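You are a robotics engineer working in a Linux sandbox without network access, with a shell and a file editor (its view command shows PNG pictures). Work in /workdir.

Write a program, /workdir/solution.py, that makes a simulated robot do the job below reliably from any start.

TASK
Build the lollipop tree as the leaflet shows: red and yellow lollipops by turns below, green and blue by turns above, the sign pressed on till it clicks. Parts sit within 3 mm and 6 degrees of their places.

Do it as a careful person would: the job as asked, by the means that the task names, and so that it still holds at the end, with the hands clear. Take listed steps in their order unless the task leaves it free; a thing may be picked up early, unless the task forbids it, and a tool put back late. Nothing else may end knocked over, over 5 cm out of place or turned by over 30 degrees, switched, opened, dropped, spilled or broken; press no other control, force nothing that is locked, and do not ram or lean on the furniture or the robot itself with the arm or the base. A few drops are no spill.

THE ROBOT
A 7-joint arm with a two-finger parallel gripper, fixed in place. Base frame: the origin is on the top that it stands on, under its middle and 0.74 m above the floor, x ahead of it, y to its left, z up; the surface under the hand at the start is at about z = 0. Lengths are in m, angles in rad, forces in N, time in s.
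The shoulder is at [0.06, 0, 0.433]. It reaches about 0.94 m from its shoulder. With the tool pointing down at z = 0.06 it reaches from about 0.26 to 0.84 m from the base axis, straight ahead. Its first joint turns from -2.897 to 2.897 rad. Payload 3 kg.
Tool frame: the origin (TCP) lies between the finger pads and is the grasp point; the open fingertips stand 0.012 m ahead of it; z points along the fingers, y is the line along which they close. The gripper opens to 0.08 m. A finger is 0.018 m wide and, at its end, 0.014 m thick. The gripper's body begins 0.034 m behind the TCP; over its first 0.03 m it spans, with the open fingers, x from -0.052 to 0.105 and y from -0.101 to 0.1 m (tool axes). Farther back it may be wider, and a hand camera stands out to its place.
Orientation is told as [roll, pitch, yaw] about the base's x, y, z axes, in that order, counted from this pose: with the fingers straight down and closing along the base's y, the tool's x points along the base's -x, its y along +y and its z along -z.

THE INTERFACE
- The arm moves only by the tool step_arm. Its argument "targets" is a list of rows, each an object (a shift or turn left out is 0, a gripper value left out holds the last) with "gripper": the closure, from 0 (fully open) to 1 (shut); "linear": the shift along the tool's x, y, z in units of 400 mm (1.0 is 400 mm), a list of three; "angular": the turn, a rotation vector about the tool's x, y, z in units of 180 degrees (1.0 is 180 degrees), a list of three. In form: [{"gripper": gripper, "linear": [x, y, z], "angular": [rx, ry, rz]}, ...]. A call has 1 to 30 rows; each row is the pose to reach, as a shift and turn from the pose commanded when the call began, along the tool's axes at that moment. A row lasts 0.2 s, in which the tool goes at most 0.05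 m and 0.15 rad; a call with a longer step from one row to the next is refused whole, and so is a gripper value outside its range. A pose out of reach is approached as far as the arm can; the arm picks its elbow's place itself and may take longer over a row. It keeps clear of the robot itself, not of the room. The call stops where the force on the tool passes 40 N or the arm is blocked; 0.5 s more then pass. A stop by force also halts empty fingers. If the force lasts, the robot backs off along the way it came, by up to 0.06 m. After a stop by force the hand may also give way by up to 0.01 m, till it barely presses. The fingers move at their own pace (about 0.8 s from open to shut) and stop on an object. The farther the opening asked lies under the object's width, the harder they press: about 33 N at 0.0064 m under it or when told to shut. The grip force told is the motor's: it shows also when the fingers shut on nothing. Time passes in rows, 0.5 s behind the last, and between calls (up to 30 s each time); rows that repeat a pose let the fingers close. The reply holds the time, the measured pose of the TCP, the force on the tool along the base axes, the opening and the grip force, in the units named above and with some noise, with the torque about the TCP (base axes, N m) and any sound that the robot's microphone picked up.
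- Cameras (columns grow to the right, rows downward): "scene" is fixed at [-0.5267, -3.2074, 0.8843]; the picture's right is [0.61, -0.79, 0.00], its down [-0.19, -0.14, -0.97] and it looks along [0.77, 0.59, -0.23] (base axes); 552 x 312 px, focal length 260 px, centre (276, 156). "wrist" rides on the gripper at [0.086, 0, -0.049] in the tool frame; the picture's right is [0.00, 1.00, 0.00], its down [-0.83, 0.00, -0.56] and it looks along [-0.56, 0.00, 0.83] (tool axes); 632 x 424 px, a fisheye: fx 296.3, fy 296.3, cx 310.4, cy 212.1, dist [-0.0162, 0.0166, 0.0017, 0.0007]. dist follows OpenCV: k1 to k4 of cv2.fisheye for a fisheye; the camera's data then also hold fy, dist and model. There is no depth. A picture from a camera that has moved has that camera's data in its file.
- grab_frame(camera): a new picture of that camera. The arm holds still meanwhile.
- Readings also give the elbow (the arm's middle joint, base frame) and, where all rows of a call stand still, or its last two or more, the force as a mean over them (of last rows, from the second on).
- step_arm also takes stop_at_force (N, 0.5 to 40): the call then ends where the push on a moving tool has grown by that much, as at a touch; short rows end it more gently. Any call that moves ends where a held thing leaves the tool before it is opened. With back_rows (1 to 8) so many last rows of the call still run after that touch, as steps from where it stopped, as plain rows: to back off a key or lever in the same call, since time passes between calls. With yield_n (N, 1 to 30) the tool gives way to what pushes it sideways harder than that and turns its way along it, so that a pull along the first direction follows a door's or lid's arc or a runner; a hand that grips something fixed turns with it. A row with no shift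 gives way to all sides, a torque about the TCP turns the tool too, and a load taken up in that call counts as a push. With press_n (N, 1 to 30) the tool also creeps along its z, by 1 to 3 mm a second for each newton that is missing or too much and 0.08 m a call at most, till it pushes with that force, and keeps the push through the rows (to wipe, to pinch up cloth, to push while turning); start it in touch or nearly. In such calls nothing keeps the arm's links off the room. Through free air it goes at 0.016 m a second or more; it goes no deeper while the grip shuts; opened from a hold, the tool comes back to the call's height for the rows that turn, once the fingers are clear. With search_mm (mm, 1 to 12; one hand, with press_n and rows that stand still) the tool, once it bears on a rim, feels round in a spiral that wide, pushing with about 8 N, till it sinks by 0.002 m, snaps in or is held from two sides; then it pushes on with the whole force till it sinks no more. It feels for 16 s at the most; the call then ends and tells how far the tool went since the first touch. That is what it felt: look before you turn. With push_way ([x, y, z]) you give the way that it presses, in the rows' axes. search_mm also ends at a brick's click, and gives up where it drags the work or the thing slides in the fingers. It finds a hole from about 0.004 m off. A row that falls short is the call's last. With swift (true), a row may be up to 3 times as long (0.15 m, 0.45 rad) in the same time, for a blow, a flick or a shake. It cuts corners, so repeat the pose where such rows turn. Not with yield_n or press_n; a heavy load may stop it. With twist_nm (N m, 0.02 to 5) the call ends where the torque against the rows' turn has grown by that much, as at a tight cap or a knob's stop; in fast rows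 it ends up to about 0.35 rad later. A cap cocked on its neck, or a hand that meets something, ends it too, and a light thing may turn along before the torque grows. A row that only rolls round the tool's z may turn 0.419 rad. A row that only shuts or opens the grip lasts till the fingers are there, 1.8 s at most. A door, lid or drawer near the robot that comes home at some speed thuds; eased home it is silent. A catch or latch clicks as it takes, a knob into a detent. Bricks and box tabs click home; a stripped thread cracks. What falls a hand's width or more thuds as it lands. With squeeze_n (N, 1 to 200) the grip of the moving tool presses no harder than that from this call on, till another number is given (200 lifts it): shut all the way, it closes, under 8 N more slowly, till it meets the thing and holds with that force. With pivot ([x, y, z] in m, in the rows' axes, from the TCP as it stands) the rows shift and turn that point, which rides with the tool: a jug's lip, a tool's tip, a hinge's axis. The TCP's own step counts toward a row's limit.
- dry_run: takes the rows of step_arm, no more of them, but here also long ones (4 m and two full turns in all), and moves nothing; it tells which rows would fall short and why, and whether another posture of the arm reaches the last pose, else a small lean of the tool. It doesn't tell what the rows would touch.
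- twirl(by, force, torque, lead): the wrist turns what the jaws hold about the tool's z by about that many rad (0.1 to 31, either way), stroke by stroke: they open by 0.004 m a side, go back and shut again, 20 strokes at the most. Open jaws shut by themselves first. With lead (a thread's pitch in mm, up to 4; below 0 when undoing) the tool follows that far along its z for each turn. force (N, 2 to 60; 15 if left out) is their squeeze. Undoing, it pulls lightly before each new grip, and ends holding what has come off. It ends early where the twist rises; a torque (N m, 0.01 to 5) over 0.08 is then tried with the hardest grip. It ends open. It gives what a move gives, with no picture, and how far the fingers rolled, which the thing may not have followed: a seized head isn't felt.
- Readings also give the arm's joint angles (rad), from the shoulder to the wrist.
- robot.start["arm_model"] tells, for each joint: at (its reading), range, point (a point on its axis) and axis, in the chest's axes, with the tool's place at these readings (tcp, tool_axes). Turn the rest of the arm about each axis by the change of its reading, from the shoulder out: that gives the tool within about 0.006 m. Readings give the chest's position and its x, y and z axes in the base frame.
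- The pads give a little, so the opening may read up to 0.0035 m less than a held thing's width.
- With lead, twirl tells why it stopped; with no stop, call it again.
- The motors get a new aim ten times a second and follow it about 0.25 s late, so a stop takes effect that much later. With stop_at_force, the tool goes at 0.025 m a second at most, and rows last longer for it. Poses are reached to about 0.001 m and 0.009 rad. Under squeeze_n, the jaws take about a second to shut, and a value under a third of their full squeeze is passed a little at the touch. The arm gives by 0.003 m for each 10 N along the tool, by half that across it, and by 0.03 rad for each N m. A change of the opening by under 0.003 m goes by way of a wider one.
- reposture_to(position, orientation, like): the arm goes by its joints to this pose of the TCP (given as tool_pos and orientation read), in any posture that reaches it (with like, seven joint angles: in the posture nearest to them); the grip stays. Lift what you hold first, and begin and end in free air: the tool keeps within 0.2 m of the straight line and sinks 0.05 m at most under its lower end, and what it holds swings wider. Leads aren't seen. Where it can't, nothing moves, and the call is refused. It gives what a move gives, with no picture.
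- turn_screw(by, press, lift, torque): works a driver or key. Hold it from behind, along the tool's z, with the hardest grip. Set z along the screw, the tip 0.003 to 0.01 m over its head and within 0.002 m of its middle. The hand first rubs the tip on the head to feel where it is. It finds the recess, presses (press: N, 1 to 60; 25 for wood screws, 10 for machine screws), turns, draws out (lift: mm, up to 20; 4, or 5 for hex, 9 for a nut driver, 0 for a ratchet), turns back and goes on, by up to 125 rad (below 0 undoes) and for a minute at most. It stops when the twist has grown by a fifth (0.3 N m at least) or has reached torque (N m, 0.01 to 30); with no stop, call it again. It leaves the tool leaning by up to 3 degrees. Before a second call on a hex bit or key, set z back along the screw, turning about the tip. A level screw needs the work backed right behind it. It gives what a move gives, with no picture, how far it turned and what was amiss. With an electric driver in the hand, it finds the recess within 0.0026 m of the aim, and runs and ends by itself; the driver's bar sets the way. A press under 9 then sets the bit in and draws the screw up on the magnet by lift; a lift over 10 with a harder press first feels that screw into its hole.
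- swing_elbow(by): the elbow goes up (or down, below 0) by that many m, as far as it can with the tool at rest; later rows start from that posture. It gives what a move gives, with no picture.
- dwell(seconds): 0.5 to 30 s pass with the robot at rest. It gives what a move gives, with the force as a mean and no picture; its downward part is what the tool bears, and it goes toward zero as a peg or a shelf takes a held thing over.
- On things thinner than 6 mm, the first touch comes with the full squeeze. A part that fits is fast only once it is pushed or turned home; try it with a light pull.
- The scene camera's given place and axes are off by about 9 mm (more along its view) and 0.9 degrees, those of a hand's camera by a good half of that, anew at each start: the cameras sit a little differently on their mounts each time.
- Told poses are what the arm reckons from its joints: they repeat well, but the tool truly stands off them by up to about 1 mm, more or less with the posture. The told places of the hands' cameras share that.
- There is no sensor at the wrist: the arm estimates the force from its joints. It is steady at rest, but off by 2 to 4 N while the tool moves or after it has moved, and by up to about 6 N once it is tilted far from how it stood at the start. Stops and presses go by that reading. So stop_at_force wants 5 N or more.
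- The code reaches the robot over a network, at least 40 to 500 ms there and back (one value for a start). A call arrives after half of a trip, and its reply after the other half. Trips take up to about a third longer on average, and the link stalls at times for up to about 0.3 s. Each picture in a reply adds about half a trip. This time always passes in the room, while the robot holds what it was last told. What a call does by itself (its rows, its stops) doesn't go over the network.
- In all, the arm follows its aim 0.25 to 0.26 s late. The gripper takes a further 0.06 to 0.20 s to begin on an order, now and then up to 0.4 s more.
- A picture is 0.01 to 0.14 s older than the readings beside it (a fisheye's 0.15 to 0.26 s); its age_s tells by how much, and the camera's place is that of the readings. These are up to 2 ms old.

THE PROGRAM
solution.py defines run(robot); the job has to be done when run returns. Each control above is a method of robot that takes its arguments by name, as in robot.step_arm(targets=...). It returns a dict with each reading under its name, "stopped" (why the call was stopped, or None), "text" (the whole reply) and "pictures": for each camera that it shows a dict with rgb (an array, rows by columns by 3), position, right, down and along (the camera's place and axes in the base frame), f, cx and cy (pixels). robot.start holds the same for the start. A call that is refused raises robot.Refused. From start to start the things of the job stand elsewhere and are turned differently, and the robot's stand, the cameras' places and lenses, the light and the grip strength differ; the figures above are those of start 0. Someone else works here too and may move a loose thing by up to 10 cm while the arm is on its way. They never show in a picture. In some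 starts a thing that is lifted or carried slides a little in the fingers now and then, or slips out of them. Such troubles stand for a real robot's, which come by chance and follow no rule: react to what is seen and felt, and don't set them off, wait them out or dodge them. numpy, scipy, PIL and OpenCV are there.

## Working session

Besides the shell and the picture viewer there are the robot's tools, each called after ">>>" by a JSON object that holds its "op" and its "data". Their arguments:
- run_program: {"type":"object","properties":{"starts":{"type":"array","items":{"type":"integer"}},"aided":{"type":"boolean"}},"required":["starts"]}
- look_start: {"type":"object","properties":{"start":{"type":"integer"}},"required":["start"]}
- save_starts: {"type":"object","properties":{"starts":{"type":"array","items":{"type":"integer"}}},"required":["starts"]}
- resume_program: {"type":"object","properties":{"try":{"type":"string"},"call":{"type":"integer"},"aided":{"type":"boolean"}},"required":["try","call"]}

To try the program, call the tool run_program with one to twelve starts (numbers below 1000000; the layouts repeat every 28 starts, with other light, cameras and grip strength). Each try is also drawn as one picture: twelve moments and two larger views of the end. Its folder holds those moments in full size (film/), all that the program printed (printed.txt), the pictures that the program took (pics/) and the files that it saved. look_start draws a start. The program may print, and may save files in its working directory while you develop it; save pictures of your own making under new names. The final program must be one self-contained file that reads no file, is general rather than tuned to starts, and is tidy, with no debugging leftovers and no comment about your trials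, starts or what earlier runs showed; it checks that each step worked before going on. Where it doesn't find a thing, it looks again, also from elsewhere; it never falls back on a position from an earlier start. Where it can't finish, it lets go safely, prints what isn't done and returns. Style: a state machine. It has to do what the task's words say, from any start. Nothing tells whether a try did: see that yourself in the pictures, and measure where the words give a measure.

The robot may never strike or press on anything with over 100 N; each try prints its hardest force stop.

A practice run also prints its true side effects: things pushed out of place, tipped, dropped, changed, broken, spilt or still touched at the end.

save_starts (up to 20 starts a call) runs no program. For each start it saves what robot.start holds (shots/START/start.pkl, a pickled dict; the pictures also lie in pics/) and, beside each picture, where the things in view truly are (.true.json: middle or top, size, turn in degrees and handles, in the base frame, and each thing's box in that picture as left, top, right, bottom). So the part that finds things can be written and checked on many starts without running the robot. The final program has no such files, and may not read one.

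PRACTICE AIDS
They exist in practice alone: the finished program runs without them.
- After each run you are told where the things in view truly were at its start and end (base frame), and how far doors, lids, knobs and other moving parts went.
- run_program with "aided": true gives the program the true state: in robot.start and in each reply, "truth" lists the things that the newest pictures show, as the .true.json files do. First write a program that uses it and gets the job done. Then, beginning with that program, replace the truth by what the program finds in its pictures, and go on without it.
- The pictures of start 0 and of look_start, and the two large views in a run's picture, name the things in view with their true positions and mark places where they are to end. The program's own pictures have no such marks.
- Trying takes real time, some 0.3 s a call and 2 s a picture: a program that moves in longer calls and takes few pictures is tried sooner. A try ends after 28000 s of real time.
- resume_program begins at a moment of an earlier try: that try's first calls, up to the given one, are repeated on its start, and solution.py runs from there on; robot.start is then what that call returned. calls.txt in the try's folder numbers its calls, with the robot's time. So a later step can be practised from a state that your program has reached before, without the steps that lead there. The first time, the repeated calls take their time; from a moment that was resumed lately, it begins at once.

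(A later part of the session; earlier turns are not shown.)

```bash
cd /workdir; cat src/70_job.py; cat harness.py mk.sh build.sh
```

```text
# ---------------------------------------------------------------- the job

IN_HAND = np.array([0.0005, 0.0005, 0.0005, 0.01, 0.01, 0.1])
STANDING = np.array([0.01, 0.01, 0.0004, 0.01, 0.01, 0.2])
TOUCH = 6.0


class Job:
    """The state machine: each state is a method that returns the next one."""

    def __init__(self, robot):
        self.arm = Arm(robot)
        self.tree, self.loose, self.blocks, self.fixtures = None, [], [], ROBOT_BEADS
        self.part = self.hold = self.route = self.socket = None
        self.setbacks = 0

    def run(self, state):
        while state:
            state = state()

    # ---- what stands about

    def others(self):
        return [part for part in self.tree.parts() + self.loose + self.blocks if part is not self.part]

    def beads(self, pole=True):
        beads = np.vstack([self.fixtures] + [part.beads() for part in self.others()])
        return beads if pole else beads[norm((beads[:, :3] - self.tree.guide.pose.p) * FLAT) > 0.002]

    def rise(self):
        return self.arm.pose.p[2] > TRAVEL_HEIGHT - 0.005 or self.arm.move(aloft(self.arm.pose))

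    def view_from(self, pose, learn_seat=False):
        postures, reached = self.arm.kinematics.inverse([pose])
        if reached[0] and self.arm.travel(pose, postures[0]):
            self.arm.move(pose)
            return [self.arm.look(learn_seat)]
        return []

    def setback(self, reason, state):
        print(reason)
        self.setbacks += 1
        return state if self.setbacks < 4 else self.finish

    # ---- states

    def seek_foot(self):
        views = [self.arm.look()]
        self.rise()
        for angle in (0.0, 0.7, -0.7, 1.3, -1.3, None):
            poses = standing_poses(FOOT, Chart(views, np.array([0.4, 0, 0]), 0.8))
            if poses:
                self.tree = Tree(Part(FOOT, poses[0]))
                return self.survey
            if angle is not None:
                views += self.view_from(Pose(tool_axes(angle, -0.2), 0.45 * heading(angle) + 0.42 * UP))
        return self.finish

    def survey(self):
        rig, foot, self.part = self.arm.rig, self.tree.stack[0], None
        self.rise()
        self.arm.set_gap(FULL_GAP)
        views, first = [], rig.gains is None
        for k, side in enumerate((-1.55, 0.0, 1.55, 3.1)):
            yaw = bearing(foot.pose.p - self.arm.kinematics.points[0]) + side
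            high = Pose(tool_axes(yaw, -0.3), foot.pose.p - 0.08 * heading(yaw) + 0.41 * UP)
            low = Pose(tool_axes(yaw), foot.pose.p - 0.02 * heading(yaw) + (0.27 if first else 0.33) * UP)
            for pose in (low, high) if k % 2 else (high, low):
                views += self.view_from(pose, first)
        return self.take_stock(views)

    def take_stock(self, views):
        rig, foot = self.arm.rig, self.tree.stack[0]
        first = rig.gains is None
        if first:
            foot.pose = standing_poses(FOOT, Chart(views, foot.pose.p, 0.25))[0]
            fit([foot], views, reaches=(12, 8, 5, 3), calibrate=True)
            rig.gains = table_gains(views, foot)
        chart = Chart(views, foot.pose.p, 0.75)
        self.loose = []
        for shape in list(SEATS)[len(self.tree.stack) - 1:]:
            part, score = best_fit(shape, standing_poses(shape, chart), views, self.tree.parts(), within=2.0)
            if score > 0.6:
                self.loose.append(part)
                if first and shape in TIER_PAINTS:
                    fit([foot] + self.loose, views, reaches=(4, 3, 2, 2), calibrate=True)
        self.blocks = []
        for paint, shape in LOLLIPOPS.items():
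            found = []
            for pose in standing_poses(shape, chart):
                block = Part(BLOCK_PIECE, upright(pose.p * FLAT))
                found.append((*best_fit(shape, [pose], views, [block], reaches=(4, 3, 2, 2), within=1.6), block))
            count = (4 if paint in TIER_PAINTS[LARGE_TIER] else 2) - list(self.tree.filled.values()).count(paint)
            for part, score, block in sorted(found, key=lambda entry: -entry[1])[:count]:
                if score > 0.25:
                    self.loose.append(part)
                    self.blocks.append(block)
        self.fixtures = np.vstack([ROBOT_BEADS, leaflet_beads(chart), carton_beads(chart, self.loose + [foot])])
        return self.choose

    def plan_pick(self, shape, socket):
        """The loose part of this shape that is best taken home, and the route to it."""
        grip, kinematics, best, best_cost = GRIPS[shape], self.arm.kinematics, (None, None), np.inf
        around, at_tree = self.beads(), self.beads(pole=False)
        for lean in grip.leans:
            if lean_cost(lean) + 0.2 >= best_cost:
                break
            routes = fit_routes(self.tree, shape, grip.tool(0.0, lean).inverse(), socket)
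            home = best_route(kinematics, routes, grip.opening, at_tree)
            for part in self.loose:
                if home and part.shape is shape and lean_cost(lean) + home.cost + 0.2 < best_cost:
                    pick = best_route(kinematics, pick_routes(part, lean), grip.opening, around)
                    if pick and lean_cost(lean) + home.cost + pick.cost < best_cost:
                        best, best_cost = (part, pick), lean_cost(lean) + home.cost + pick.cost
        return best

    def choose(self):
        wanted = self.tree.wanted()
        if not wanted:
            return self.finish
        for shape, self.socket in wanted:
            self.part, self.route = self.plan_pick(shape, self.socket)
            if self.route:
                return self.approach
        return self.setback('No part to go on with was found within reach.', self.survey)

    def approach(self):
        arm, part = self.arm, self.part
        self.rise()
        arm.travel(self.route.path[0], self.route.postures[0])
        arm.set_gap(GRIPS[part.shape].opening)
        views = []
        for stage in (1, 2):
            if not arm.move(self.route.path[stage], rest=1):
                return self.setback('The way to the part was barred.', self.survey)
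            views.append(arm.look())
            found, score = best_fit(part.shape, [part.pose], views, self.others(), STANDING, within=2.0)
            if score < 0.4:
                arm.move(self.route.path[1])
                return self.setback('The part is no longer where it was.', self.survey)
            part.pose = found.pose
            self.route = pick_route(part, *self.route.choice)
        return self.grasp

    def grasp(self):
        arm, part, grip = self.arm, self.part, GRIPS[self.part.shape]
        if not arm.move(*self.route.path[2:], step=0.01, stop_at_force=10):
            arm.move(*self.route.path[2:0:-1])
            return self.setback('The fingers met something.', self.survey)
        arm.set_gap(0.0)
        if abs(arm.gap - grip.width) > 0.004:
            arm.set_gap(grip.opening)
            arm.move(*self.route.path[2:0:-1])
            return self.setback('The grip missed.', self.survey)
        if part.shape is SIGN:
            part.pose = part.pose @ upright((0, 0, 0), wrap(self.route.choice[0], np.pi))
        self.hold = arm.pose.inverse() @ part.pose
        self.loose.remove(part)
        arm.move(arm.pose.shifted(0.035 * UP), step=0.01)
        arm.move(self.route.back[-1], rest=1)
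        return self.carry

    def gauge(self, view):
        """Measures how the part sits in the fingers; tells whether it is there."""
        self.part.pose = view.tool @ self.hold
        found, score = best_fit(self.part.shape, [self.part.pose], [view], self.others(), IN_HAND, within=2.0)
        if score > 0.3:
            self.part.pose, self.hold = found.pose, view.tool.inverse() @ found.pose
        return score > 0.3

    def carry(self):
        arm, shape = self.arm, self.part.shape
        if not self.gauge(arm.look()):
            return self.setback('The part is not in the fingers.', self.finish)
        self.route = best_route(arm.kinematics, fit_routes(self.tree, shape, self.hold, self.socket), GRIPS[shape].opening,
                                self.beads(pole=False))
        if not self.route:
            return self.setback('No way home.', self.finish)
        self.rise()
        arm.travel(self.route.path[0], self.route.postures[0])
        return self.align

    def align(self):
        arm, shape, choice = self.arm, self.part.shape, self.route.choice
        guide = self.tree.guide if shape in SEATS else self.tree.part(choice[0][0])
        for stage in (0, 1, 2, 2, 2):
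            if not arm.move(self.route.path[stage], rest=1):
                return self.setback('The way to the tree was barred.', self.finish)
            view = arm.look()
            if not self.gauge(view):
                return self.setback('The part is not in the fingers.', self.finish)
            if self.tree.track(guide, [view], [self.part]) is False:
                return self.setback('The tree is no longer where it was.', self.finish)
            self.route = fit_route(self.tree, shape, self.hold, choice)
            if stage == 2 and norm((arm.pose @ self.hold).p - (self.route.path[2] @ self.hold).p) < 0.001:
                break
        return self.insert

    def insert(self):
        arm, shape, (entry, end) = self.arm, self.part.shape, self.route.path[2:]
        way = unit(end.p - entry.p)
        ahead = unit(entry.R[:, 0] - way * (entry.R[:, 0] @ way))
        beside = np.cross(way, ahead)
        for a, b in ((0, 0), (1, 0), (-1, 0), (0, 1), (0, -1), (2, 0), (-2, 0)):
            shift = 0.0013 * (a * ahead + b * beside)
            arm.move(entry.shifted(shift))
            arm.sounds = []
            arm.move(end.shifted(shift + way * (0.004 if shape not in SEATS or shape is SIGN else 0)), step=0.002 if shape not in (LARGE_TIER, SPACER) else 0.005, stop_at_force=TOUCH)
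            _log('   insert short', a, b, round((end.p - arm.pose.p) @ way, 4), arm.sounds)
            if (end.p - arm.pose.p) @ way < 0.008:
                return self.release
            arm.look()
        arm.move(entry)
        return self.setback('The part did not go in.', self.finish)

    def release(self):
        arm, shape = self.arm, self.part.shape
        pose = arm.pose @ self.hold
        arm.set_gap(GRIPS[shape].opening)
        arm.move(arm.pose @ BACK_OFF, step=0.02)
        arm.move(self.route.back[-1], rest=1)
        if shape in SEATS:
            self.tree.stack.append(Part(shape, self.tree.seat(shape, pose.yaw)))
        else:
            self.tree.filled[self.route.choice[0]] = shape.paint
        arm.look()
        self.part = self.hold = None
        return self.choose

    def finish(self):
        self.arm.look()
        self.rise()
        self.arm.look()
        return None


def run(robot):
    job = Job(robot)
    job.run(job.seek_foot)


# ================= DEV HARNESS
import pickle as _pk, time as _tm, sys as _sys, traceback as _tb
class _Rec:
    def __init__(s, robot):
        s._r, s.start, s.Refused, s.n, s.clock = robot, robot.start, robot.Refused, 0, 0
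        s.f = open('rec.pkl', 'wb'); _pk.dump(('start', {}, robot.start), s.f)
    def __getattr__(s, name):
        def f(**kw):
            s.n += 1
            try: r = getattr(s._r, name)(**kw)
            except s.Refused as e:
                _pk.dump((name, kw, str(e)), s.f); _log('   REFUSED', name, e); raise
            _pk.dump((name, kw, r), s.f); s.f.flush()
            if r.get('stopped') or r.get('heard'): _log('   call', s.n, name, 'stopped:', (r.get('stopped') or '')[:60], 'heard:', r.get('heard'), r.get('contact_force'))
            s.clock = r.get('clock', getattr(s, 'clock', 0))
            return r
        return f
_LOG = None
def _log(*a):
    print(*a, file=_LOG or _sys.stdout, flush=True)
def _f(p): return np.round(np.array(p) * 1000, 1).tolist()
_print = print
def _instrument(rec):
    g = globals()
    def wrap_state(name):
        fn = getattr(Job, name)
        def w(self, *a, **k):
            t = _tm.time(); n = rec.n
            _log(f'[{n}] t={getattr(rec, "clock", 0):.0f} {name}', self.part.shape.name if self.part else '')
            _SNAP[n] = (name, _dumps(self)); _pk.dump((n, name, _SNAP[n][1]), _SF); _SF.flush()
            r = fn(self, *a, **k)
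            if name in ('choose', 'carry') and self.route is not None and self.part: _log('   route', self.part.shape.name, _f(self.part.pose.p), _fmt(self.route.choice), round(self.route.cost, 2), np.round(self.route.postures[-1], 2) if self.route.postures is not None else '', f'{_tm.time() - t:.1f}s')
            if name == 'survey': _log('   loose', [(p.shape.name[:6], _f(p.pose.p)) for p in self.loose], 'foot', _f(self.tree.stack[0].pose.p), 'err', _f(self.arm.rig.error))
            return r
        setattr(Job, name, w)
    for name in _STATES: 
        if hasattr(Job, name): wrap_state(name)
    bf = g['best_fit']
    def best_fit(shape, poses, views, *a, **k):
        p, s = bf(shape, poses, views, *a, **k)
        if len(views) <= 3 and p is not None:
            d = poses[0].inverse() @ p.pose
            _log(f'   fit@{rec.n} {shape.name} score {s:.2f} shift', _f(p.pose.p - poses[0].p), 'turn', np.round(np.degrees(turn_of(d.R)), 1).tolist())
            _FITS.append((rec.n, shape.name, p.pose.R, p.pose.p, poses[0].R, poses[0].p, s, views[0].rig.error, views[0].rig.gains, views[0].rig.seat.R, views[0].rig.seat.p))
        return p, s
    g['best_fit'] = best_fit
    sb = Job.setback
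    def setback(self, reason, *a):
        _log('   SETBACK', reason, '|', self.arm.stopped); return sb(self, reason, *a)
    Job.setback = setback
def _fmt(c):
    if isinstance(c, tuple): return '(' + ' '.join(_fmt(x) for x in c) + ')'
    return c.name if isinstance(c, Shape) else str(round(float(c), 2))
_FITS = []; _SNAP = {}; _SF = None
import io as _io
_SH = {s.name: s for s in [FOOT, LARGE_TIER, SMALL_TIER, SPACER, SIGN, BLOCK_PIECE, *LOLLIPOPS.values()]}
def _dumps(job):
    f = _io.BytesIO(); p = _pk.Pickler(f)
    def pid(o):
        if isinstance(o, Shape): return ('shape', o.name)
        if isinstance(o, _Rec): return ('robot',)
        if isinstance(o, View): return ('none',)
        if isinstance(o, type) and o.__name__ in globals() and globals()[o.__name__] is o: return ('class', o.__name__)
        if o is job: return ('job',)
    p.persistent_id = pid; p.dump(job.__dict__); return f.getvalue()
def _loads(b, rec):
    job = Job.__new__(Job); u = _pk.Unpickler(_io.BytesIO(b))
    u.persistent_load = lambda k: {'shape': lambda: _SH[k[1]], 'robot': lambda: rec, 'none': lambda: None, 'class': lambda: globals()[k[1]], 'job': lambda: job}[k[0]]()
    job.__dict__.update(u.load()); return job
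def _snaps(run):
    out = []
    with open(f'/workdir/runs/{run}/states.pkl', 'rb') as f:
        while True:
            try: out.append(_pk.load(f))
            except Exception: return out
def _resume(rec, run, n, name=None):
    n, name, b = [s for s in _snaps(run) if s[0] == n and name in (None, s[1])][0]
    job = _loads(b, rec); rec.n = n
    _pk.dump(('resumed', {}, (run, n)), rec.f)
    if 'experiment' in globals(): return experiment(job)
    job.run(getattr(job, name))
_STATES = 'seek_foot survey choose approach grasp carry align insert release finish check inspect put_back press search'.split()
_run = run
def run(robot):
    global _LOG, _SF
    _SF = open('states.pkl', 'wb')
    _LOG = open('log.txt', 'w')
    rec = _Rec(robot); _instrument(rec); t = _tm.time()
    try: _resume(rec, *_RESUME) if '_RESUME' in globals() else _run(rec)
    except Exception: _log(_tb.format_exc()); print(_tb.format_exc()[-600:])
    _pk.dump(_FITS, open('fits.pkl', 'wb'))
    print('calls', rec.n, 'clock', rec.clock, 'real', round(_tm.time() - t))
#!/bin/bash
# mk.sh [run call [state]] ; EXP=file adds an experiment(job)
cd /workdir; ./build.sh; cat core.py harness.py $EXP > solution.py
if [ -n "$1" ]; then echo "_RESUME = ('$1', $2${3:+, '$3'})" >> solution.py; fi
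python3 -c "import solution"
#!/bin/bash
cd /workdir
python3 - <<'PY'
import glob
open('core.py','w').write('\n\n'.join(open(f).read() for f in sorted(glob.glob('src/*.py'))))
PY
```

```bash
cd /workdir; ./mk.sh; ls runs; cat t_d4.py; cat allplan.sh; cat t_plan.py
```

```text
002_start1
004_start0
005_start2
006_start2
007_start2
008_start0
008_start1
008_start10
008_start11
008_start15
008_start18
008_start21
008_start27
008_start3
008_start6
009_start2
010_start2
011_start2
012_start15
013_start2
014_start2
015_start2
016_start2
017_start2
from t_diag import *
job=load(int(sys.argv[1])); K=job.arm.kinematics
lol=[p for p in job.loose if 'lolli' in p.shape.name]; part=min(lol,key=lambda p:norm(p.pose.p-[.06,0,0])); print(part.shape.name,part.pose.p)
job.loose=[p for p in lol if p is part or p.shape.paint in('green','blue')]; g=GRIPS[part.shape]
rng=np.random.default_rng(0)
for p in (-0.38,-0.2,0,0.2,0.4,0.6):
    routes=pick_routes(part,(p,0)); rooms=hand_room([r.path[-1] for r in routes],g.opening,job.beads())
    print('pitch',p,'room',' '.join(f'{int(np.degrees(r.choice[0]))}:{x:.1f}' for r,x in zip(routes,rooms) if x>.25))
    for r,x in sorted(zip(routes,rooms),key=lambda t:-t[1])[:2]:
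        if x<.25: continue
        e=r.path[-1]; n=24; seeds=K.natural(np.array([e.R]*n),np.array([e.p]*n))+rng.uniform(-1,1,(n,7))*[.6,0,.6,0,2.8,.5,0]; seeds[:,6]=rng.uniform(-3.3,1.8,n)
        q,ok=K.inverse([e]*n,seeds,rounds=60); q2,ok2=K.inverse([r.path[1]]*n,q); u={}
        for a,b,o,o2 in zip(q,q2,ok,ok2):
            if o: u[tuple(np.round(a[[4,6]]/.7))]=(a,b if o2 else None)
        for a,b in list(u.values())[:3]: print('   ',int(np.degrees(r.choice[0])),a,b,link_room(K,a[None],job.beads()))
#!/bin/bash
W=($(ls worlds | sed 's/.pk//' | sort -n)); [ $# -gt 0 ] && W=("$@")
printf '%s\n' "${W[@]}" | OMP_NUM_THREADS=1 xargs -P2 -I{} python3 t_plan.py {} -q | grep -v '^No part' | sort -n
from rec import *
import types,time,os
def fmt(c):
    if isinstance(c, tuple): return '(' + ' '.join(fmt(x) for x in c) + ')'
    return c.name[0] if isinstance(c, Shape) else str(round(float(c), 2))
def load(s):
    w=pickle.load(open(f'worlds/{s}.pk','rb')); job=Job(types.SimpleNamespace(start=w['start']))
    job.tree=Tree(Part(FOOT,w['foot'])); job.loose=[Part(SH[n],p) for n,p in w['loose']]; job.blocks=[Part(BLOCK_PIECE,p) for p in w['blocks']]; job.fixtures=np.vstack([ROBOT_BEADS,w['fixtures'][np.isin(w['fixtures'][:,3],(0.025,0.026))]])
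    return job
def sim(s,verbose):
    job=load(s); out=[]; t0=time.time()
    while job.tree.wanted():
        t=time.time(); job.setbacks=0; st=job.choose()
        if st!=job.approach:
            sh=job.tree.wanted()[0][0]; out.append('FAIL '+sh.name)
            if sh not in SEATS: out.append(str([(p.shape.paint,p.pose.p[:2].round(2)) for p in job.loose])+str([(fmt(k),p.paint) for p,k in job.tree.wanted()])); break
            job.loose=[p for p in job.loose if p.shape is not sh]; job.tree.stack.append(Part(sh,job.tree.seat(sh,job.tree.guide.pose.yaw))); continue
        p,r=job.part,job.route; g=GRIPS[p.shape]; hold=g.tool(0.0 if p.shape is SIGN else r.choice[0],r.choice[1]).inverse(); job.loose.remove(p)
        h=best_route(job.arm.kinematics,fit_routes(job.tree,p.shape,hold,job.socket),g.opening,job.beads(pole=False))
        if h is None: out.append('NOHOME '+p.shape.name); break
        if verbose: print(p.shape.name[:6],p.pose.p[:2],fmt(r.choice),round(r.cost,2),r.postures[-1],r.postures[1],'|',fmt(h.choice),round(h.cost,2),round(time.time()-t,1))
        out.append(f'{r.cost:.1f}/{h.cost:.1f}'+(f'<{r.choice[1][0]},{r.choice[1][1]}>' if any(r.choice[1]) else ''))
        if p.shape in SEATS: job.tree.stack.append(Part(p.shape,job.tree.seat(p.shape,job.tree.guide.pose.yaw+h.choice)))
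        else: job.tree.filled[h.choice[0]]=p.shape.paint
        job.part=None
    print(s,f'{time.time()-t0:.0f}s',*out,flush=True)
if __name__=='__main__':
    for s in ([int(a) for a in sys.argv[1:] if a!='-q'] or sorted(int(f[:-3]) for f in os.listdir('worlds'))): sim(s,len(sys.argv)==2)
```

>>> {"op": "run_program", "data": {"starts": [0,1,6,15]}}

```text
start 0: the program ran to its end; ended at 245 s after 159 calls; force stops 0; side effects: lt sign is still touched; picture: runs/018_start0/film.png
truly, at the start (base frame, m): tree foot middle [0.492, 0.076, 0.093], turned 13.0 degrees; large lollipop middle [0.21, 0.161, 0.055], turned 14.0 degrees; large lollipop middle [0.709, 0.096, 0.055], turned 69.0 degrees; large lollipop middle [0.245, 0.221, 0.055], turned 94.0 degrees; large lollipop middle [0.644, 0.115, 0.055], turned 149.0 degrees; large lollipop middle [0.728, 0.162, 0.055], turned -171.0 degrees; large lollipop middle [0.303, 0.185, 0.055], turned -146.0 degrees; large lollipop middle [0.669, 0.072, 0.055], turned -91.0 degrees; large lollipop middle [0.198, 0.209, 0.055], turned -66.0 degrees; large tier middle [0.262, 0.004, 0.017], turned -18.0 degrees; large lollipop middle [0.752, 0.119, 0.055], turned 29.0 degrees; large lollipop middle [0.256, 0.173, 0.055], turned 54.0 degrees; large lollipop middle [0.291, 0.233, 0.055], turned 94.0 degrees; large lollipop middle [0.686, 0.139, 0.055], turned 149.0 degrees; small tier middle [0.665, -0.045, 0.017], turned -10.0 degrees; spacer tube middle [0.839, -0.059, 0.034], turned 2.0 degrees
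truly, at the end (base frame, m): tree foot middle [0.492, 0.076, 0.093], turned 13.0 degrees; large lollipop middle [0.21, 0.161, 0.055], turned 14.0 degrees; large lollipop middle [0.709, 0.096, 0.055], turned 69.0 degrees; large lollipop middle [0.245, 0.221, 0.055], turned 94.0 degrees; large lollipop middle [0.644, 0.115, 0.055], turned 149.0 degrees; large lollipop middle [0.728, 0.162, 0.055], turned -171.0 degrees; large lollipop middle [0.303, 0.185, 0.055], turned -146.0 degrees; large lollipop middle [0.669, 0.072, 0.055], turned -91.0 degrees; large lollipop middle [0.198, 0.209, 0.055], turned -66.0 degrees; large tier middle [0.491, 0.076, 0.057], turned -14.0 degrees; large lollipop middle [0.752, 0.119, 0.055], turned 29.0 degrees; large lollipop middle [0.256, 0.173, 0.055], turned 54.0 degrees; large lollipop middle [0.291, 0.233, 0.055], turned 94.0 degrees; large lollipop middle [0.686, 0.139, 0.055], turned 149.0 degrees; small tier middle [0.492, 0.076, 0.135], turned -59.0 degrees; swirl sign middle [0.491, 0.076, 0.376], turned 121.0 degrees
The grip missed.
The tree is no longer where it was.
calls 159 clock 243.3 real 287

start 1: the program ran to its end; ended at 186 s after 129 calls; force stops 0; side effects: lt sign is still touched; picture: runs/018_start1/film.png
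truly, at the start (base frame, m): tree foot middle [0.532, -0.177, 0.093], turned 130.0 degrees; large lollipop middle [0.545, -0.438, 0.055], turned 105.0 degrees; large lollipop middle [0.395, -0.069, 0.055], turned -179.0 degrees; large lollipop middle [0.484, -0.404, 0.055], turned -175.0 degrees; large lollipop middle [0.4, -0.137, 0.055], turned -99.0 degrees; large lollipop middle [0.326, -0.076, 0.055], turned -59.0 degrees; large lollipop middle [0.521, -0.345, 0.055], turned -55.0 degrees; large lollipop middle [0.432, -0.098, 0.055], turned 21.0 degrees; large lollipop middle [0.496, -0.451, 0.055], turned 25.0 degrees; large tier middle [0.736, -0.228, 0.017], turned 126.0 degrees; large lollipop middle [0.358, -0.037, 0.055], turned 141.0 degrees; large lollipop middle [0.532, -0.393, 0.055], turned 145.0 degrees; large lollipop middle [0.472, -0.358, 0.055], turned -175.0 degrees; large lollipop middle [0.363, -0.107, 0.055], turned -99.0 degrees; small tier middle [0.511, 0.023, 0.017], turned 141.0 degrees; spacer tube middle [0.334, 0.109, 0.034], turned 137.0 degrees
truly, at the end (base frame, m): tree foot middle [0.532, -0.177, 0.093], turned 130.0 degrees; large lollipop middle [0.395, -0.069, 0.055], turned -179.0 degrees; large lollipop middle [0.4, -0.137, 0.055], turned -99.0 degrees; large lollipop middle [0.326, -0.076, 0.055], turned -59.0 degrees; large lollipop middle [0.432, -0.098, 0.055], turned 21.0 degrees; large tier middle [0.533, -0.177, 0.057], turned -176.0 degrees; large lollipop middle [0.358, -0.037, 0.055], turned 141.0 degrees; large lollipop middle [0.363, -0.107, 0.055], turned -99.0 degrees; small tier middle [0.532, -0.176, 0.135], turned -85.0 degrees; swirl sign middle [0.531, -0.177, 0.35], turned 96.0 degrees; lollipop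 block middle [0.379, -0.087, 0.015], turned 141.0 degrees; lollipop block middle [0.508, -0.398, 0.015], turned 105.0 degrees
The way to the tree was barred.
calls 129 clock 186.1 real 238

start 6: the program ran to its end; ended at 659 s after 497 calls; force stops 0; side effects: none; picture: runs/018_start6/film.png
truly, at the start (base frame, m): tree foot middle [0.342, 0.433, 0.093], turned 50.0 degrees; large lollipop middle [0.044, 0.266, 0.055], turned 63.0 degrees; large lollipop middle [0.539, 0.635, 0.055], turned 89.0 degrees; large lollipop middle [0.021, 0.332, 0.055], turned 143.0 degrees; large lollipop middle [0.471, 0.631, 0.055], turned 169.0 degrees; large lollipop middle [0.534, 0.704, 0.055], turned -151.0 degrees; large lollipop middle [0.087, 0.352, 0.055], turned -97.0 degrees; large lollipop middle [0.509, 0.598, 0.055], turned -71.0 degrees; large lollipop middle [-0.001, 0.289, 0.055], turned -17.0 degrees; large tier middle [0.221, 0.179, 0.017], turned 44.0 degrees; large lollipop middle [0.572, 0.671, 0.055], turned 49.0 degrees; large lollipop middle [0.064, 0.309, 0.055], turned 103.0 degrees; large lollipop middle [0.043, 0.374, 0.055], turned 143.0 degrees; large lollipop middle [0.503, 0.667, 0.055], turned 169.0 degrees; small tier middle [0.536, 0.449, 0.017], turned 51.0 degrees; spacer tube middle [0.602, 0.546, 0.034], turned 21.0 degrees
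truly, at the end (base frame, m): tree foot middle [0.342, 0.433, 0.093], turned 50.0 degrees; large lollipop middle [0.245, 0.627, 0.034], turned 83.0 degrees; large lollipop middle [0.16, 0.503, 0.014], turned -90.0 degrees; large lollipop middle [0.391, 0.376, 0.094], turned 163.0 degrees; large lollipop middle [0.336, 0.358, 0.094], turned 2.0 degrees; large lollipop middle [0.398, 0.483, 0.094], turned 52.0 degrees; large lollipop middle [0.417, 0.429, 0.093], turned -30.0 degrees; large lollipop middle [0.285, 0.383, 0.094], turned -118.0 degrees; large lollipop middle [0.346, 0.508, 0.094], turned -38.0 degrees; large tier middle [0.341, 0.433, 0.057], turned 86.0 degrees; large lollipop middle [0.382, 0.47, 0.171], turned -138.0 degrees; large lollipop middle [0.21, 0.539, 0.015], turned -148.0 degrees; large lollipop middle [0.304, 0.395, 0.173], turned 98.0 degrees; large lollipop middle [0.38, 0.394, 0.17], turned 60.0 degrees; small tier middle [0.341, 0.433, 0.135], turned -136.0 degrees; swirl sign middle [0.342, 0.433, 0.208], turned -151.0 degrees
calls 497 clock 658.7 real 830

start 15: the program ran to its end; ended at 142 s after 96 calls; force stops 0; side effects: none; picture: runs/018_start15/film.png
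truly, at the start (base frame, m): tree foot middle [0.521, 0.286, 0.093], turned -179.0 degrees; large lollipop middle [0.747, 0.107, 0.055], turned 168.0 degrees; large lollipop middle [0.264, 0.175, 0.055], turned -103.0 degrees; large lollipop middle [0.689, 0.068, 0.055], turned -112.0 degrees; large lollipop middle [0.332, 0.165, 0.055], turned -22.0 degrees; large lollipop middle [0.255, 0.107, 0.055], turned 18.0 degrees; large lollipop middle [0.653, 0.127, 0.055], turned 8.0 degrees; large lollipop middle [0.301, 0.205, 0.055], turned 98.0 degrees; large lollipop middle [0.736, 0.058, 0.055], turned 88.0 degrees; large tier middle [0.716, 0.326, 0.017], turned 147.0 degrees; large lollipop middle [0.225, 0.146, 0.055], turned -142.0 degrees; large lollipop middle [0.7, 0.116, 0.055], turned -152.0 degrees; large lollipop middle [0.642, 0.078, 0.055], turned -112.0 degrees; large lollipop middle [0.294, 0.136, 0.055], turned -22.0 degrees; small tier middle [0.333, 0.34, 0.017], turned -164.0 degrees; leaflet middle [0.437, -0.101, 0.133], turned 179.0 degrees
truly, at the end (base frame, m): tree foot middle [0.521, 0.286, 0.093], turned -179.0 degrees; large lollipop middle [0.747, 0.107, 0.055], turned 168.0 degrees; large lollipop middle [0.264, 0.175, 0.055], turned -103.0 degrees; large lollipop middle [0.689, 0.068, 0.055], turned -112.0 degrees; large lollipop middle [0.332, 0.165, 0.055], turned -22.0 degrees; large lollipop middle [0.255, 0.107, 0.055], turned 18.0 degrees; large lollipop middle [0.653, 0.127, 0.055], turned 8.0 degrees; large lollipop middle [0.301, 0.205, 0.055], turned 98.0 degrees; large lollipop middle [0.736, 0.058, 0.055], turned 88.0 degrees; large tier middle [0.521, 0.286, 0.057], turned -84.0 degrees; large lollipop middle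 [0.225, 0.146, 0.055], turned -142.0 degrees; large lollipop middle [0.7, 0.116, 0.055], turned -152.0 degrees; large lollipop middle [0.642, 0.078, 0.055], turned -112.0 degrees; large lollipop middle [0.294, 0.136, 0.055], turned -22.0 degrees; small tier middle [0.332, 0.342, 0.017], turned -155.0 degrees; spacer tube middle [0.52, 0.286, 0.096], turned 171.0 degrees
The part is not in the fingers.
calls 96 clock 141.4 real 183
```

```bash
cd /workdir; for s in 0 1 15; do echo "== $s"; tail -n 32 runs/018_start$s/log.txt | cut -c1-200; done
```

```text
== 0
   route small tier [583.5, -93.8, 0.0] (2.44 (0.0 0.0)) 0.04 [-0.18  0.78  0.    2.14  0.    0.21 -2.46] 0.1s
[115] t=170 approach small tier
   fit@119 small tier score 1.00 shift [-0.6, -0.2, 0.1] turn [0.2, 0.0, -0.0]
   fit@121 small tier score 0.99 shift [-0.1, 0.0, 0.0] turn [0.0, -0.1, 0.0]
[121] t=188 grasp small tier
[125] t=196 carry small tier
   fit@126 small tier score 0.82 shift [0.2, -0.1, -0.1] turn [0.4, -0.0, 0.2]
   route small tier [582.8, -94.8, 117.4] 4.71 0.0 [ 0.17  0.3   0.    2.57  0.    0.27 -1.23] 6.9s
[128] t=201 align small tier
   fit@130 small tier score 0.68 shift [0.7, -0.7, 0.4] turn [0.8, -0.9, -1.4]
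   fit@130 large tier score 0.99 shift [0.6, -0.7, 0.6] turn [0.1, -0.0, 0.1]
   fit@132 small tier score 0.72 shift [-0.8, 0.7, -0.6] turn [-1.1, 0.8, 1.3]
   fit@132 large tier score 0.99 shift [-0.5, 0.2, -0.1] turn [0.1, -0.0, 0.1]
   fit@134 small tier score 0.76 shift [0.1, 0.1, 0.0] turn [0.0, 0.1, -0.0]
   fit@134 large tier score 0.95 shift [-0.3, -0.2, -0.0] turn [0.1, -0.1, -0.0]
[134] t=206 insert small tier
   insert short 0 0 0.0001 []
[137] t=216 release small tier
[141] t=219 choose 
   route sign [911.7, -53.7, 12.0] (5.93 (0.6 0.0)) 0.3 [-0.19  1.42  0.2   0.85  0.39  0.41 -0.98] 0.9s
[141] t=219 approach sign
   fit@146 sign score 0.56 shift [-0.5, -3.1, -0.5] turn [-2.5, 2.1, -1.5]
   fit@148 sign score 0.66 shift [-0.5, 0.1, 0.6] turn [0.4, 1.3, -0.1]
[148] t=230 grasp sign
[152] t=237 carry sign
   fit@153 sign score 0.98 shift [-0.4, -0.6, 1.4] turn [-0.3, -1.2, -0.4]
   route sign [909.7, -58.0, 120.3] 3.14 0.03 [-0.04  0.21  0.04  2.37  0.58  0.97 -2.55] 8.0s
[155] t=242 align sign
   fit@157 sign score 0.98 shift [0.2, -0.6, -0.1] turn [0.1, 0.5, 0.2]
   fit@157 small tier score 0.00 shift [1.3, 0.9, -0.0] turn [0.0, 0.0, 0.1]
   SETBACK The tree is no longer where it was. | None
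[157] t=243 finish sign
== 1
[85] t=124 grasp small tier
[89] t=131 carry small tier
   fit@90 small tier score 0.77 shift [0.2, -0.0, -0.1] turn [0.0, -0.1, 0.3]
   route small tier [511.6, 24.3, 116.7] 1.57 0.0 [-0.36  0.41  0.    2.36  0.    0.37 -2.7 ] 8.3s
[92] t=138 align small tier
   fit@94 small tier score 0.77 shift [1.1, -0.7, 0.6] turn [0.6, 0.0, -0.2]
   fit@94 large tier score 1.00 shift [0.2, 0.2, 0.1] turn [0.1, 0.1, 0.2]
   fit@96 small tier score 0.72 shift [-0.2, 0.1, -0.0] turn [-0.0, 0.5, 0.6]
   fit@96 large tier score 0.95 shift [-0.1, -0.1, -0.2] turn [0.0, 0.1, 0.0]
   fit@98 small tier score 0.74 shift [-0.3, 0.4, -0.3] turn [-0.4, -0.8, -0.7]
   fit@98 large tier score 0.98 shift [-0.1, 0.0, -0.2] turn [0.0, 0.0, -0.2]
   fit@100 small tier score 0.75 shift [-0.1, 0.1, -0.1] turn [-0.1, -0.0, 0.0]
   fit@100 large tier score 0.95 shift [-0.1, 0.2, -0.4] turn [0.0, 0.0, 0.1]
[100] t=145 insert small tier
   insert short 0 0 -0.0 []
[103] t=155 release small tier
[107] t=158 choose 
   route sign [279.7, 158.6, 12.0] (3.32 (0.45 0.0)) 0.19 [ 0.38  0.43  0.16  2.73  0.39  0.4  -3.02] 0.7s
[107] t=158 approach sign
   fit@112 sign score 0.58 shift [2.0, -1.2, -0.2] turn [1.5, 0.5, 6.5]
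   fit@114 sign score 0.57 shift [0.0, -0.1, 0.0] turn [0.9, -0.2, 5.7]
[114] t=168 grasp sign
[118] t=175 carry sign
   fit@119 sign score 0.95 shift [0.8, 0.1, 0.4] turn [-0.4, -0.2, -0.2]
   route sign [282.8, 157.5, 120.8] 1.57 0.02 [-0.53  0.32  0.06  2.19  0.46  0.94 -2.46] 6.1s
[121] t=180 align sign
   fit@123 sign score 0.33 shift [0.7, -1.1, -2.2] turn [-0.0, 0.7, -0.9]
   fit@123 small tier score 0.92 shift [-0.4, 1.0, -0.4] turn [0.1, 0.0, 0.8]
   fit@125 sign score 0.39 shift [0.2, -1.7, -2.6] turn [0.0, 1.0, 0.1]
   fit@125 small tier score 0.88 shift [-0.1, -0.3, -0.2] turn [-0.1, 0.0, -0.1]
   SETBACK The way to the tree was barred. | None
[126] t=184 finish sign
== 15
   route spacer [165.7, 301.1, 12.0] (0.7 (-0.3 0.0)) 0.15 [0.99 0.54 0.18 2.67 0.18 0.21 0.28] 0.5s
[52] t=81 approach spacer
   fit@57 spacer score 0.98 shift [1.1, 1.1, -0.1] turn [0.2, -0.7, 0.0]
   fit@59 spacer score 0.96 shift [0.1, -0.6, -0.2] turn [-0.4, 0.2, 0.0]
[59] t=93 grasp spacer
[63] t=99 carry spacer
   fit@64 spacer score 0.90 shift [0.1, -0.2, 0.4] turn [0.3, -0.2, 0.0]
   route spacer [167.9, 301.7, 121.5] 3.67 0.0 [ 0.56  0.58 -0.    1.98 -0.    0.89  0.01] 7.2s
[66] t=104 align spacer
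   fit@68 spacer score 0.84 shift [-0.3, -0.1, 0.6] turn [0.2, -0.3, 0.0]
   fit@68 large tier score 0.99 shift [0.1, -0.1, 0.7] turn [0.0, 0.1, -0.6]
   fit@70 spacer score 0.86 shift [0.0, 0.0, -0.1] turn [-0.0, 0.1, 0.0]
   fit@70 large tier score 0.99 shift [0.3, -0.1, 0.9] turn [0.1, 0.2, 0.1]
   fit@72 spacer score 0.88 shift [0.0, -0.0, -0.1] turn [-0.1, -0.0, 0.0]
   fit@72 large tier score 0.99 shift [-0.0, -0.2, 0.5] turn [0.0, 0.2, -0.1]
[72] t=110 insert spacer
   insert short 0 0 0.0 []
[74] t=115 release spacer
[78] t=119 choose 
   route small tier [331.9, 340.6, 0.0] (5.41 (0.0 0.0)) 0.04 [ 0.9   0.69  0.    2.45 -0.    0.    1.48] 0.1s
[78] t=119 approach small tier
   fit@83 small tier score 1.00 shift [0.6, 0.0, 0.2] turn [-0.2, -0.1, -0.2]
   fit@85 small tier score 1.00 shift [-0.1, 0.0, 0.0] turn [0.0, -0.1, -0.0]
[85] t=129 grasp small tier
[89] t=136 carry small tier
   fit@90 small tier score 0.92 shift [-0.4, 0.3, -0.1] turn [0.2, -0.2, 0.0]
   call 91 step_arm stopped: stopped in row 7: the held thing left the tool; the commande heard: thud [-0.6, 0.7, -1.0]
   route small tier [331.4, 340.9, 117.8] 3.93 0.0 [ 0.56  0.48 -0.    2.23 -0.    0.44  1.33] 4.1s
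[92] t=140 align small tier
   fit@94 small tier score 0.01 shift [-0.3, 0.0, -0.1] turn [-0.0, -0.2, -3.8]
   SETBACK The part is not in the fingers. | None
[94] t=141 finish small tier
```

```bash
cd /workdir; grep -v "approach\|grasp\|carry\|align\|insert \(red\|yellow\|green\|blue\)\|release" runs/018_start6/log.txt | cut -c1-170 | awk '!/fit@/ || /score 0\.[0-5]/' | tail -n 90
```

```text
   insert short 0 0 0.0003 []
[107] t=148 choose 
   route sign [667.1, 572.1, 12.0] (0.0 (0.45 0.0)) 0.02 [ 0.65  1.38  0.14  0.86  0.31  0.6  -1.  ] 0.7s
   route sign [667.5, 571.0, 119.5] 0.0 0.0 [ 0.9   0.43  0.03  1.97  0.18  1.17 -2.83] 7.3s
[127] t=172 insert sign
   call 129 step_arm stopped: stopped in row 14: the force on the tool changed by as much  heard: snap [2.1, 0.1, 1.3]
   insert short 0 0 0.0007 ['snap']
[133] t=180 choose 
   route red lollipop [509.8, 599.9, 89.0] (1.57 (-0.2 0.0)) 0.2 [ 0.97  1.29 -0.03  0.83 -0.09  1.19 -0.57] 1.4s
   route red lollipop [508.0, 598.4, 201.0] ((large tier 3.0) 1.57) 0.11 [ 1.31  0.4  -0.21  2.62 -0.1   0.02  0.71] 7.3s
   call 157 step_arm stopped: stopped in row 18: the force on the tool changed by as much  heard: None [-0.5, 0.7, 0.8]
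   insert short 0 0 -0.0009 []
[161] t=217 choose 
   route yellow lollipop [471.2, 631.0, 89.0] (4.19 (-0.2 0.0)) 0.2 [ 0.99  1.04  0.01  1.4   0.01  0.5  -3.2 ] 0.9s
   route yellow lollipop [471.3, 631.1, 199.6] ((large tier 4.0) 5.06) 0.08 [ 0.63  0.39  0.28  2.64  0.11  0.   -0.36] 8.6s
   call 183 step_arm stopped: stopped in row 18: the force on the tool changed by as much  heard: None [1.2, -0.8, 0.9]
   insert short 0 0 -0.0005 []
[187] t=256 choose 
   route yellow lollipop [537.7, 635.4, 89.0] (3.14 (-0.2 0.0)) 0.2 [ 0.99  1.26 -0.06  0.95 -0.15  0.82 -2.08] 1.0s
   route yellow lollipop [537.8, 634.0, 202.2] ((large tier 2.0) 0.0) 0.02 [ 1.39  0.47 -0.22  2.4  -0.26  0.26  1.69] 8.1s
   fit@209 large tier score 0.58 shift [-1.5, -0.1, 1.2] turn [-0.2, -0.8, 1.5]
   fit@211 large tier score 0.57 shift [0.9, 0.1, 0.4] turn [-0.1, -0.5, -1.2]
   insert short 0 0 -0.0042 []
   call 214 step_arm stopped:  heard: thud [0.1, 2.2, -0.9]
[217] t=296 choose 
   route red lollipop [19.8, 329.7, 89.0] (1.92 (-0.2 0.0)) 0.43 [ 1.76  0.38 -0.06  2.73 -0.09  0.22 -0.12] 1.8s
   route red lollipop [20.8, 331.5, 200.5] ((large tier 5.0) 1.22) 0.01 [ 0.65  0.45  0.18  2.43  0.31  0.22 -1.61] 6.5s
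   insert short 0 0 -0.0011 []
[245] t=332 choose 
   route red lollipop [44.3, 265.1, 89.0] (1.92 (-0.38 0.0)) 0.75 [ 1.73  0.34 -0.07  2.81 -0.21  0.36 -0.06] 4.3s
   route red lollipop [42.4, 274.6, 199.3] ((large tier 1.0) 1.57) 0.05 [1.11 0.58 0.02 2.1  0.1  0.57 1.66] 5.6s
   call 271 step_arm stopped: stopped in row 8: the force on the tool changed by as much a heard: None [1.0, 0.2, 2.1]
   insert short 0 0 0.0197 []
   call 274 step_arm stopped: stopped in row 8: the force on the tool changed by as much a heard: None [2.2, 1.0, 1.8]
   insert short 1 0 0.0201 []
   insert short -1 0 -0.0041 []
   call 278 step_arm stopped:  heard: thud [-0.5, -0.7, -0.4]
[281] t=378 choose 
   route yellow lollipop [86.9, 350.4, 89.0] (1.92 (-0.2 0.0)) 0.27 [ 1.61  0.4  -0.1   2.68 -0.17  0.25 -0.24] 0.7s
   route yellow lollipop [86.7, 350.0, 200.2] ((large tier 6.0) 1.22) 0.01 [ 0.77  0.58  0.07  2.11  0.18  0.54 -2.31] 5.8s
   call 303 step_arm stopped: stopped in row 17: the force on the tool changed by as much  heard: None [0.8, 1.6, 1.4]
   insert short 0 0 -0.0008 []
[307] t=413 choose 
   route yellow lollipop [-1.6, 287.4, 89.0] (4.89 (0.4 0.0)) 0.31 [ 1.77  0.37  0.01  2.71  0.02  0.46 -3.13] 1.0s
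   fit@319 yellow lollipop score 0.57 shift [-0.1, 0.2, 0.5] turn [-0.2, 0.5, 0.0]
   route yellow lollipop [-1.5, 291.2, 200.2] ((large tier 0.0) 4.36) 0.05 [ 1.13  1.01 -0.01  1.26 -0.17  1.57 -3.26] 6.0s
   fit@323 large tier score 0.00 shift [0.0, 0.0, 0.0] turn [0.0, 0.0, 0.0]
   call 333 step_arm stopped: stopped in row 7: the force on the tool changed by as much a heard: None [3.7, 1.4, 4.4]
   insert short 0 0 0.021 []
   call 336 step_arm stopped: stopped in row 7: the force on the tool changed by as much a heard: None [4.7, 2.8, 0.8]
   insert short 1 0 0.0209 []
   call 339 step_arm stopped: stopped in row 8: the force on the tool changed by as much a heard: None [5.5, 2.8, 3.6]
   insert short -1 0 0.0216 []
   call 342 step_arm stopped: stopped in row 8: the force on the tool changed by as much a heard: None [4.1, 1.4, 3.4]
   insert short 0 1 0.021 []
   call 345 step_arm stopped: stopped in row 7: the force on the tool changed by as much a heard: None [3.2, 2.8, 4.2]
   insert short 0 -1 0.0214 []
   call 348 step_arm stopped: stopped in row 17: the force on the tool changed by as much  heard: None [3.1, 1.3, 1.8]
   insert short 2 0 -0.0001 []
[352] t=464 choose 
   route red lollipop [534.4, 703.8, 89.0] (0.17 (0.2 0.3)) 1.36 [0.96 1.44 0.03 0.7  0.06 0.66 0.77] 3.9s
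   route red lollipop [533.3, 703.8, 200.3] ((large tier 7.0) 2.79) 0.03 [ 1.01  0.99 -0.02  1.29 -0.09  1.5  -2.69] 8.4s
   call 374 step_arm stopped: stopped in row 18: the force on the tool changed by as much  heard: None [3.5, 1.3, 2.9]
   insert short 0 0 -0.0002 []
[378] t=508 choose 
   route green lollipop [42.4, 373.1, 89.0] (1.57 (-0.2 0.0)) 0.2 [1.61 0.42 0.01 2.61 0.02 0.31 0.03] 0.9s
   route green lollipop [43.7, 374.1, 199.8] ((small tier 0.0) 1.57) 0.11 [ 1.09  0.16 -0.05  2.6  -0.27  0.25  0.79] 4.8s
   fit@394 small tier score 0.52 shift [-2.0, -1.4, 0.2] turn [-0.0, 0.0, -0.1]
   call 402 step_arm stopped: stopped in row 18: the force on the tool changed by as much  heard: None [-0.1, -1.6, 1.6]
   insert short 0 0 -0.0015 []
[406] t=542 choose 
   route blue lollipop [502.9, 667.5, 89.0] (4.19 (-0.2 0.0)) 0.2 [ 0.98  1.22  0.01  1.04  0.01  0.67 -3.22] 1.1s
   route blue lollipop [503.0, 666.8, 201.9] ((small tier 1.0) 5.24) 0.03 [ 0.8   0.27  0.05  2.39  0.3   0.48 -1.7 ] 6.0s
   call 432 step_arm stopped: stopped in row 17: the force on the tool changed by as much  heard: None [-0.6, -0.4, 0.8]
   insert short 0 0 -0.0013 []
[436] t=581 choose 
   route blue lollipop [64.1, 307.2, 89.0] (4.71 (0.4 0.0)) 0.25 [ 1.56  0.39 -0.    2.67 -0.01  0.48 -3.15] 3.2s
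   route blue lollipop [64.2, 308.2, 200.5] ((small tier 3.0) 4.01) 0.4 [ 1.3   0.6  -0.05  1.82 -0.41  1.32 -3.25] 4.3s
   fit@456 small tier score 0.57 shift [0.5, -2.5, -1.7] turn [-0.6, 0.2, 0.7]
   fit@458 small tier score 0.58 shift [-0.2, 0.5, -1.5] turn [-0.6, 0.1, -0.0]
   insert short 0 0 -0.0032 []
   call 461 step_arm stopped:  heard: thud, thud [2.9, 2.2, 1.4]
[464] t=617 choose 
   route green lollipop [572.6, 673.0, 89.0] (0.87 (0.4 0.0)) 0.2 [ 0.93  1.37 -0.01  0.85 -0.02  0.53  0.07] 1.1s
   fit@469 green lollipop score 0.47 shift [1.3, 1.1, -0.0] turn [-0.0, -0.0, -0.0]
   route green lollipop [569.9, 670.8, 200.0] ((small tier 2.0) 2.27) 0.0 [ 0.91  0.85  0.02  1.35  0.1   1.67 -3.03] 8.1s
   call 490 step_arm stopped: stopped in row 17: the force on the tool changed by as much  heard: None [3.0, 0.4, 3.1]
   insert short 0 0 0.0001 []
[494] t=657 choose 
[494] t=657 finish 
```

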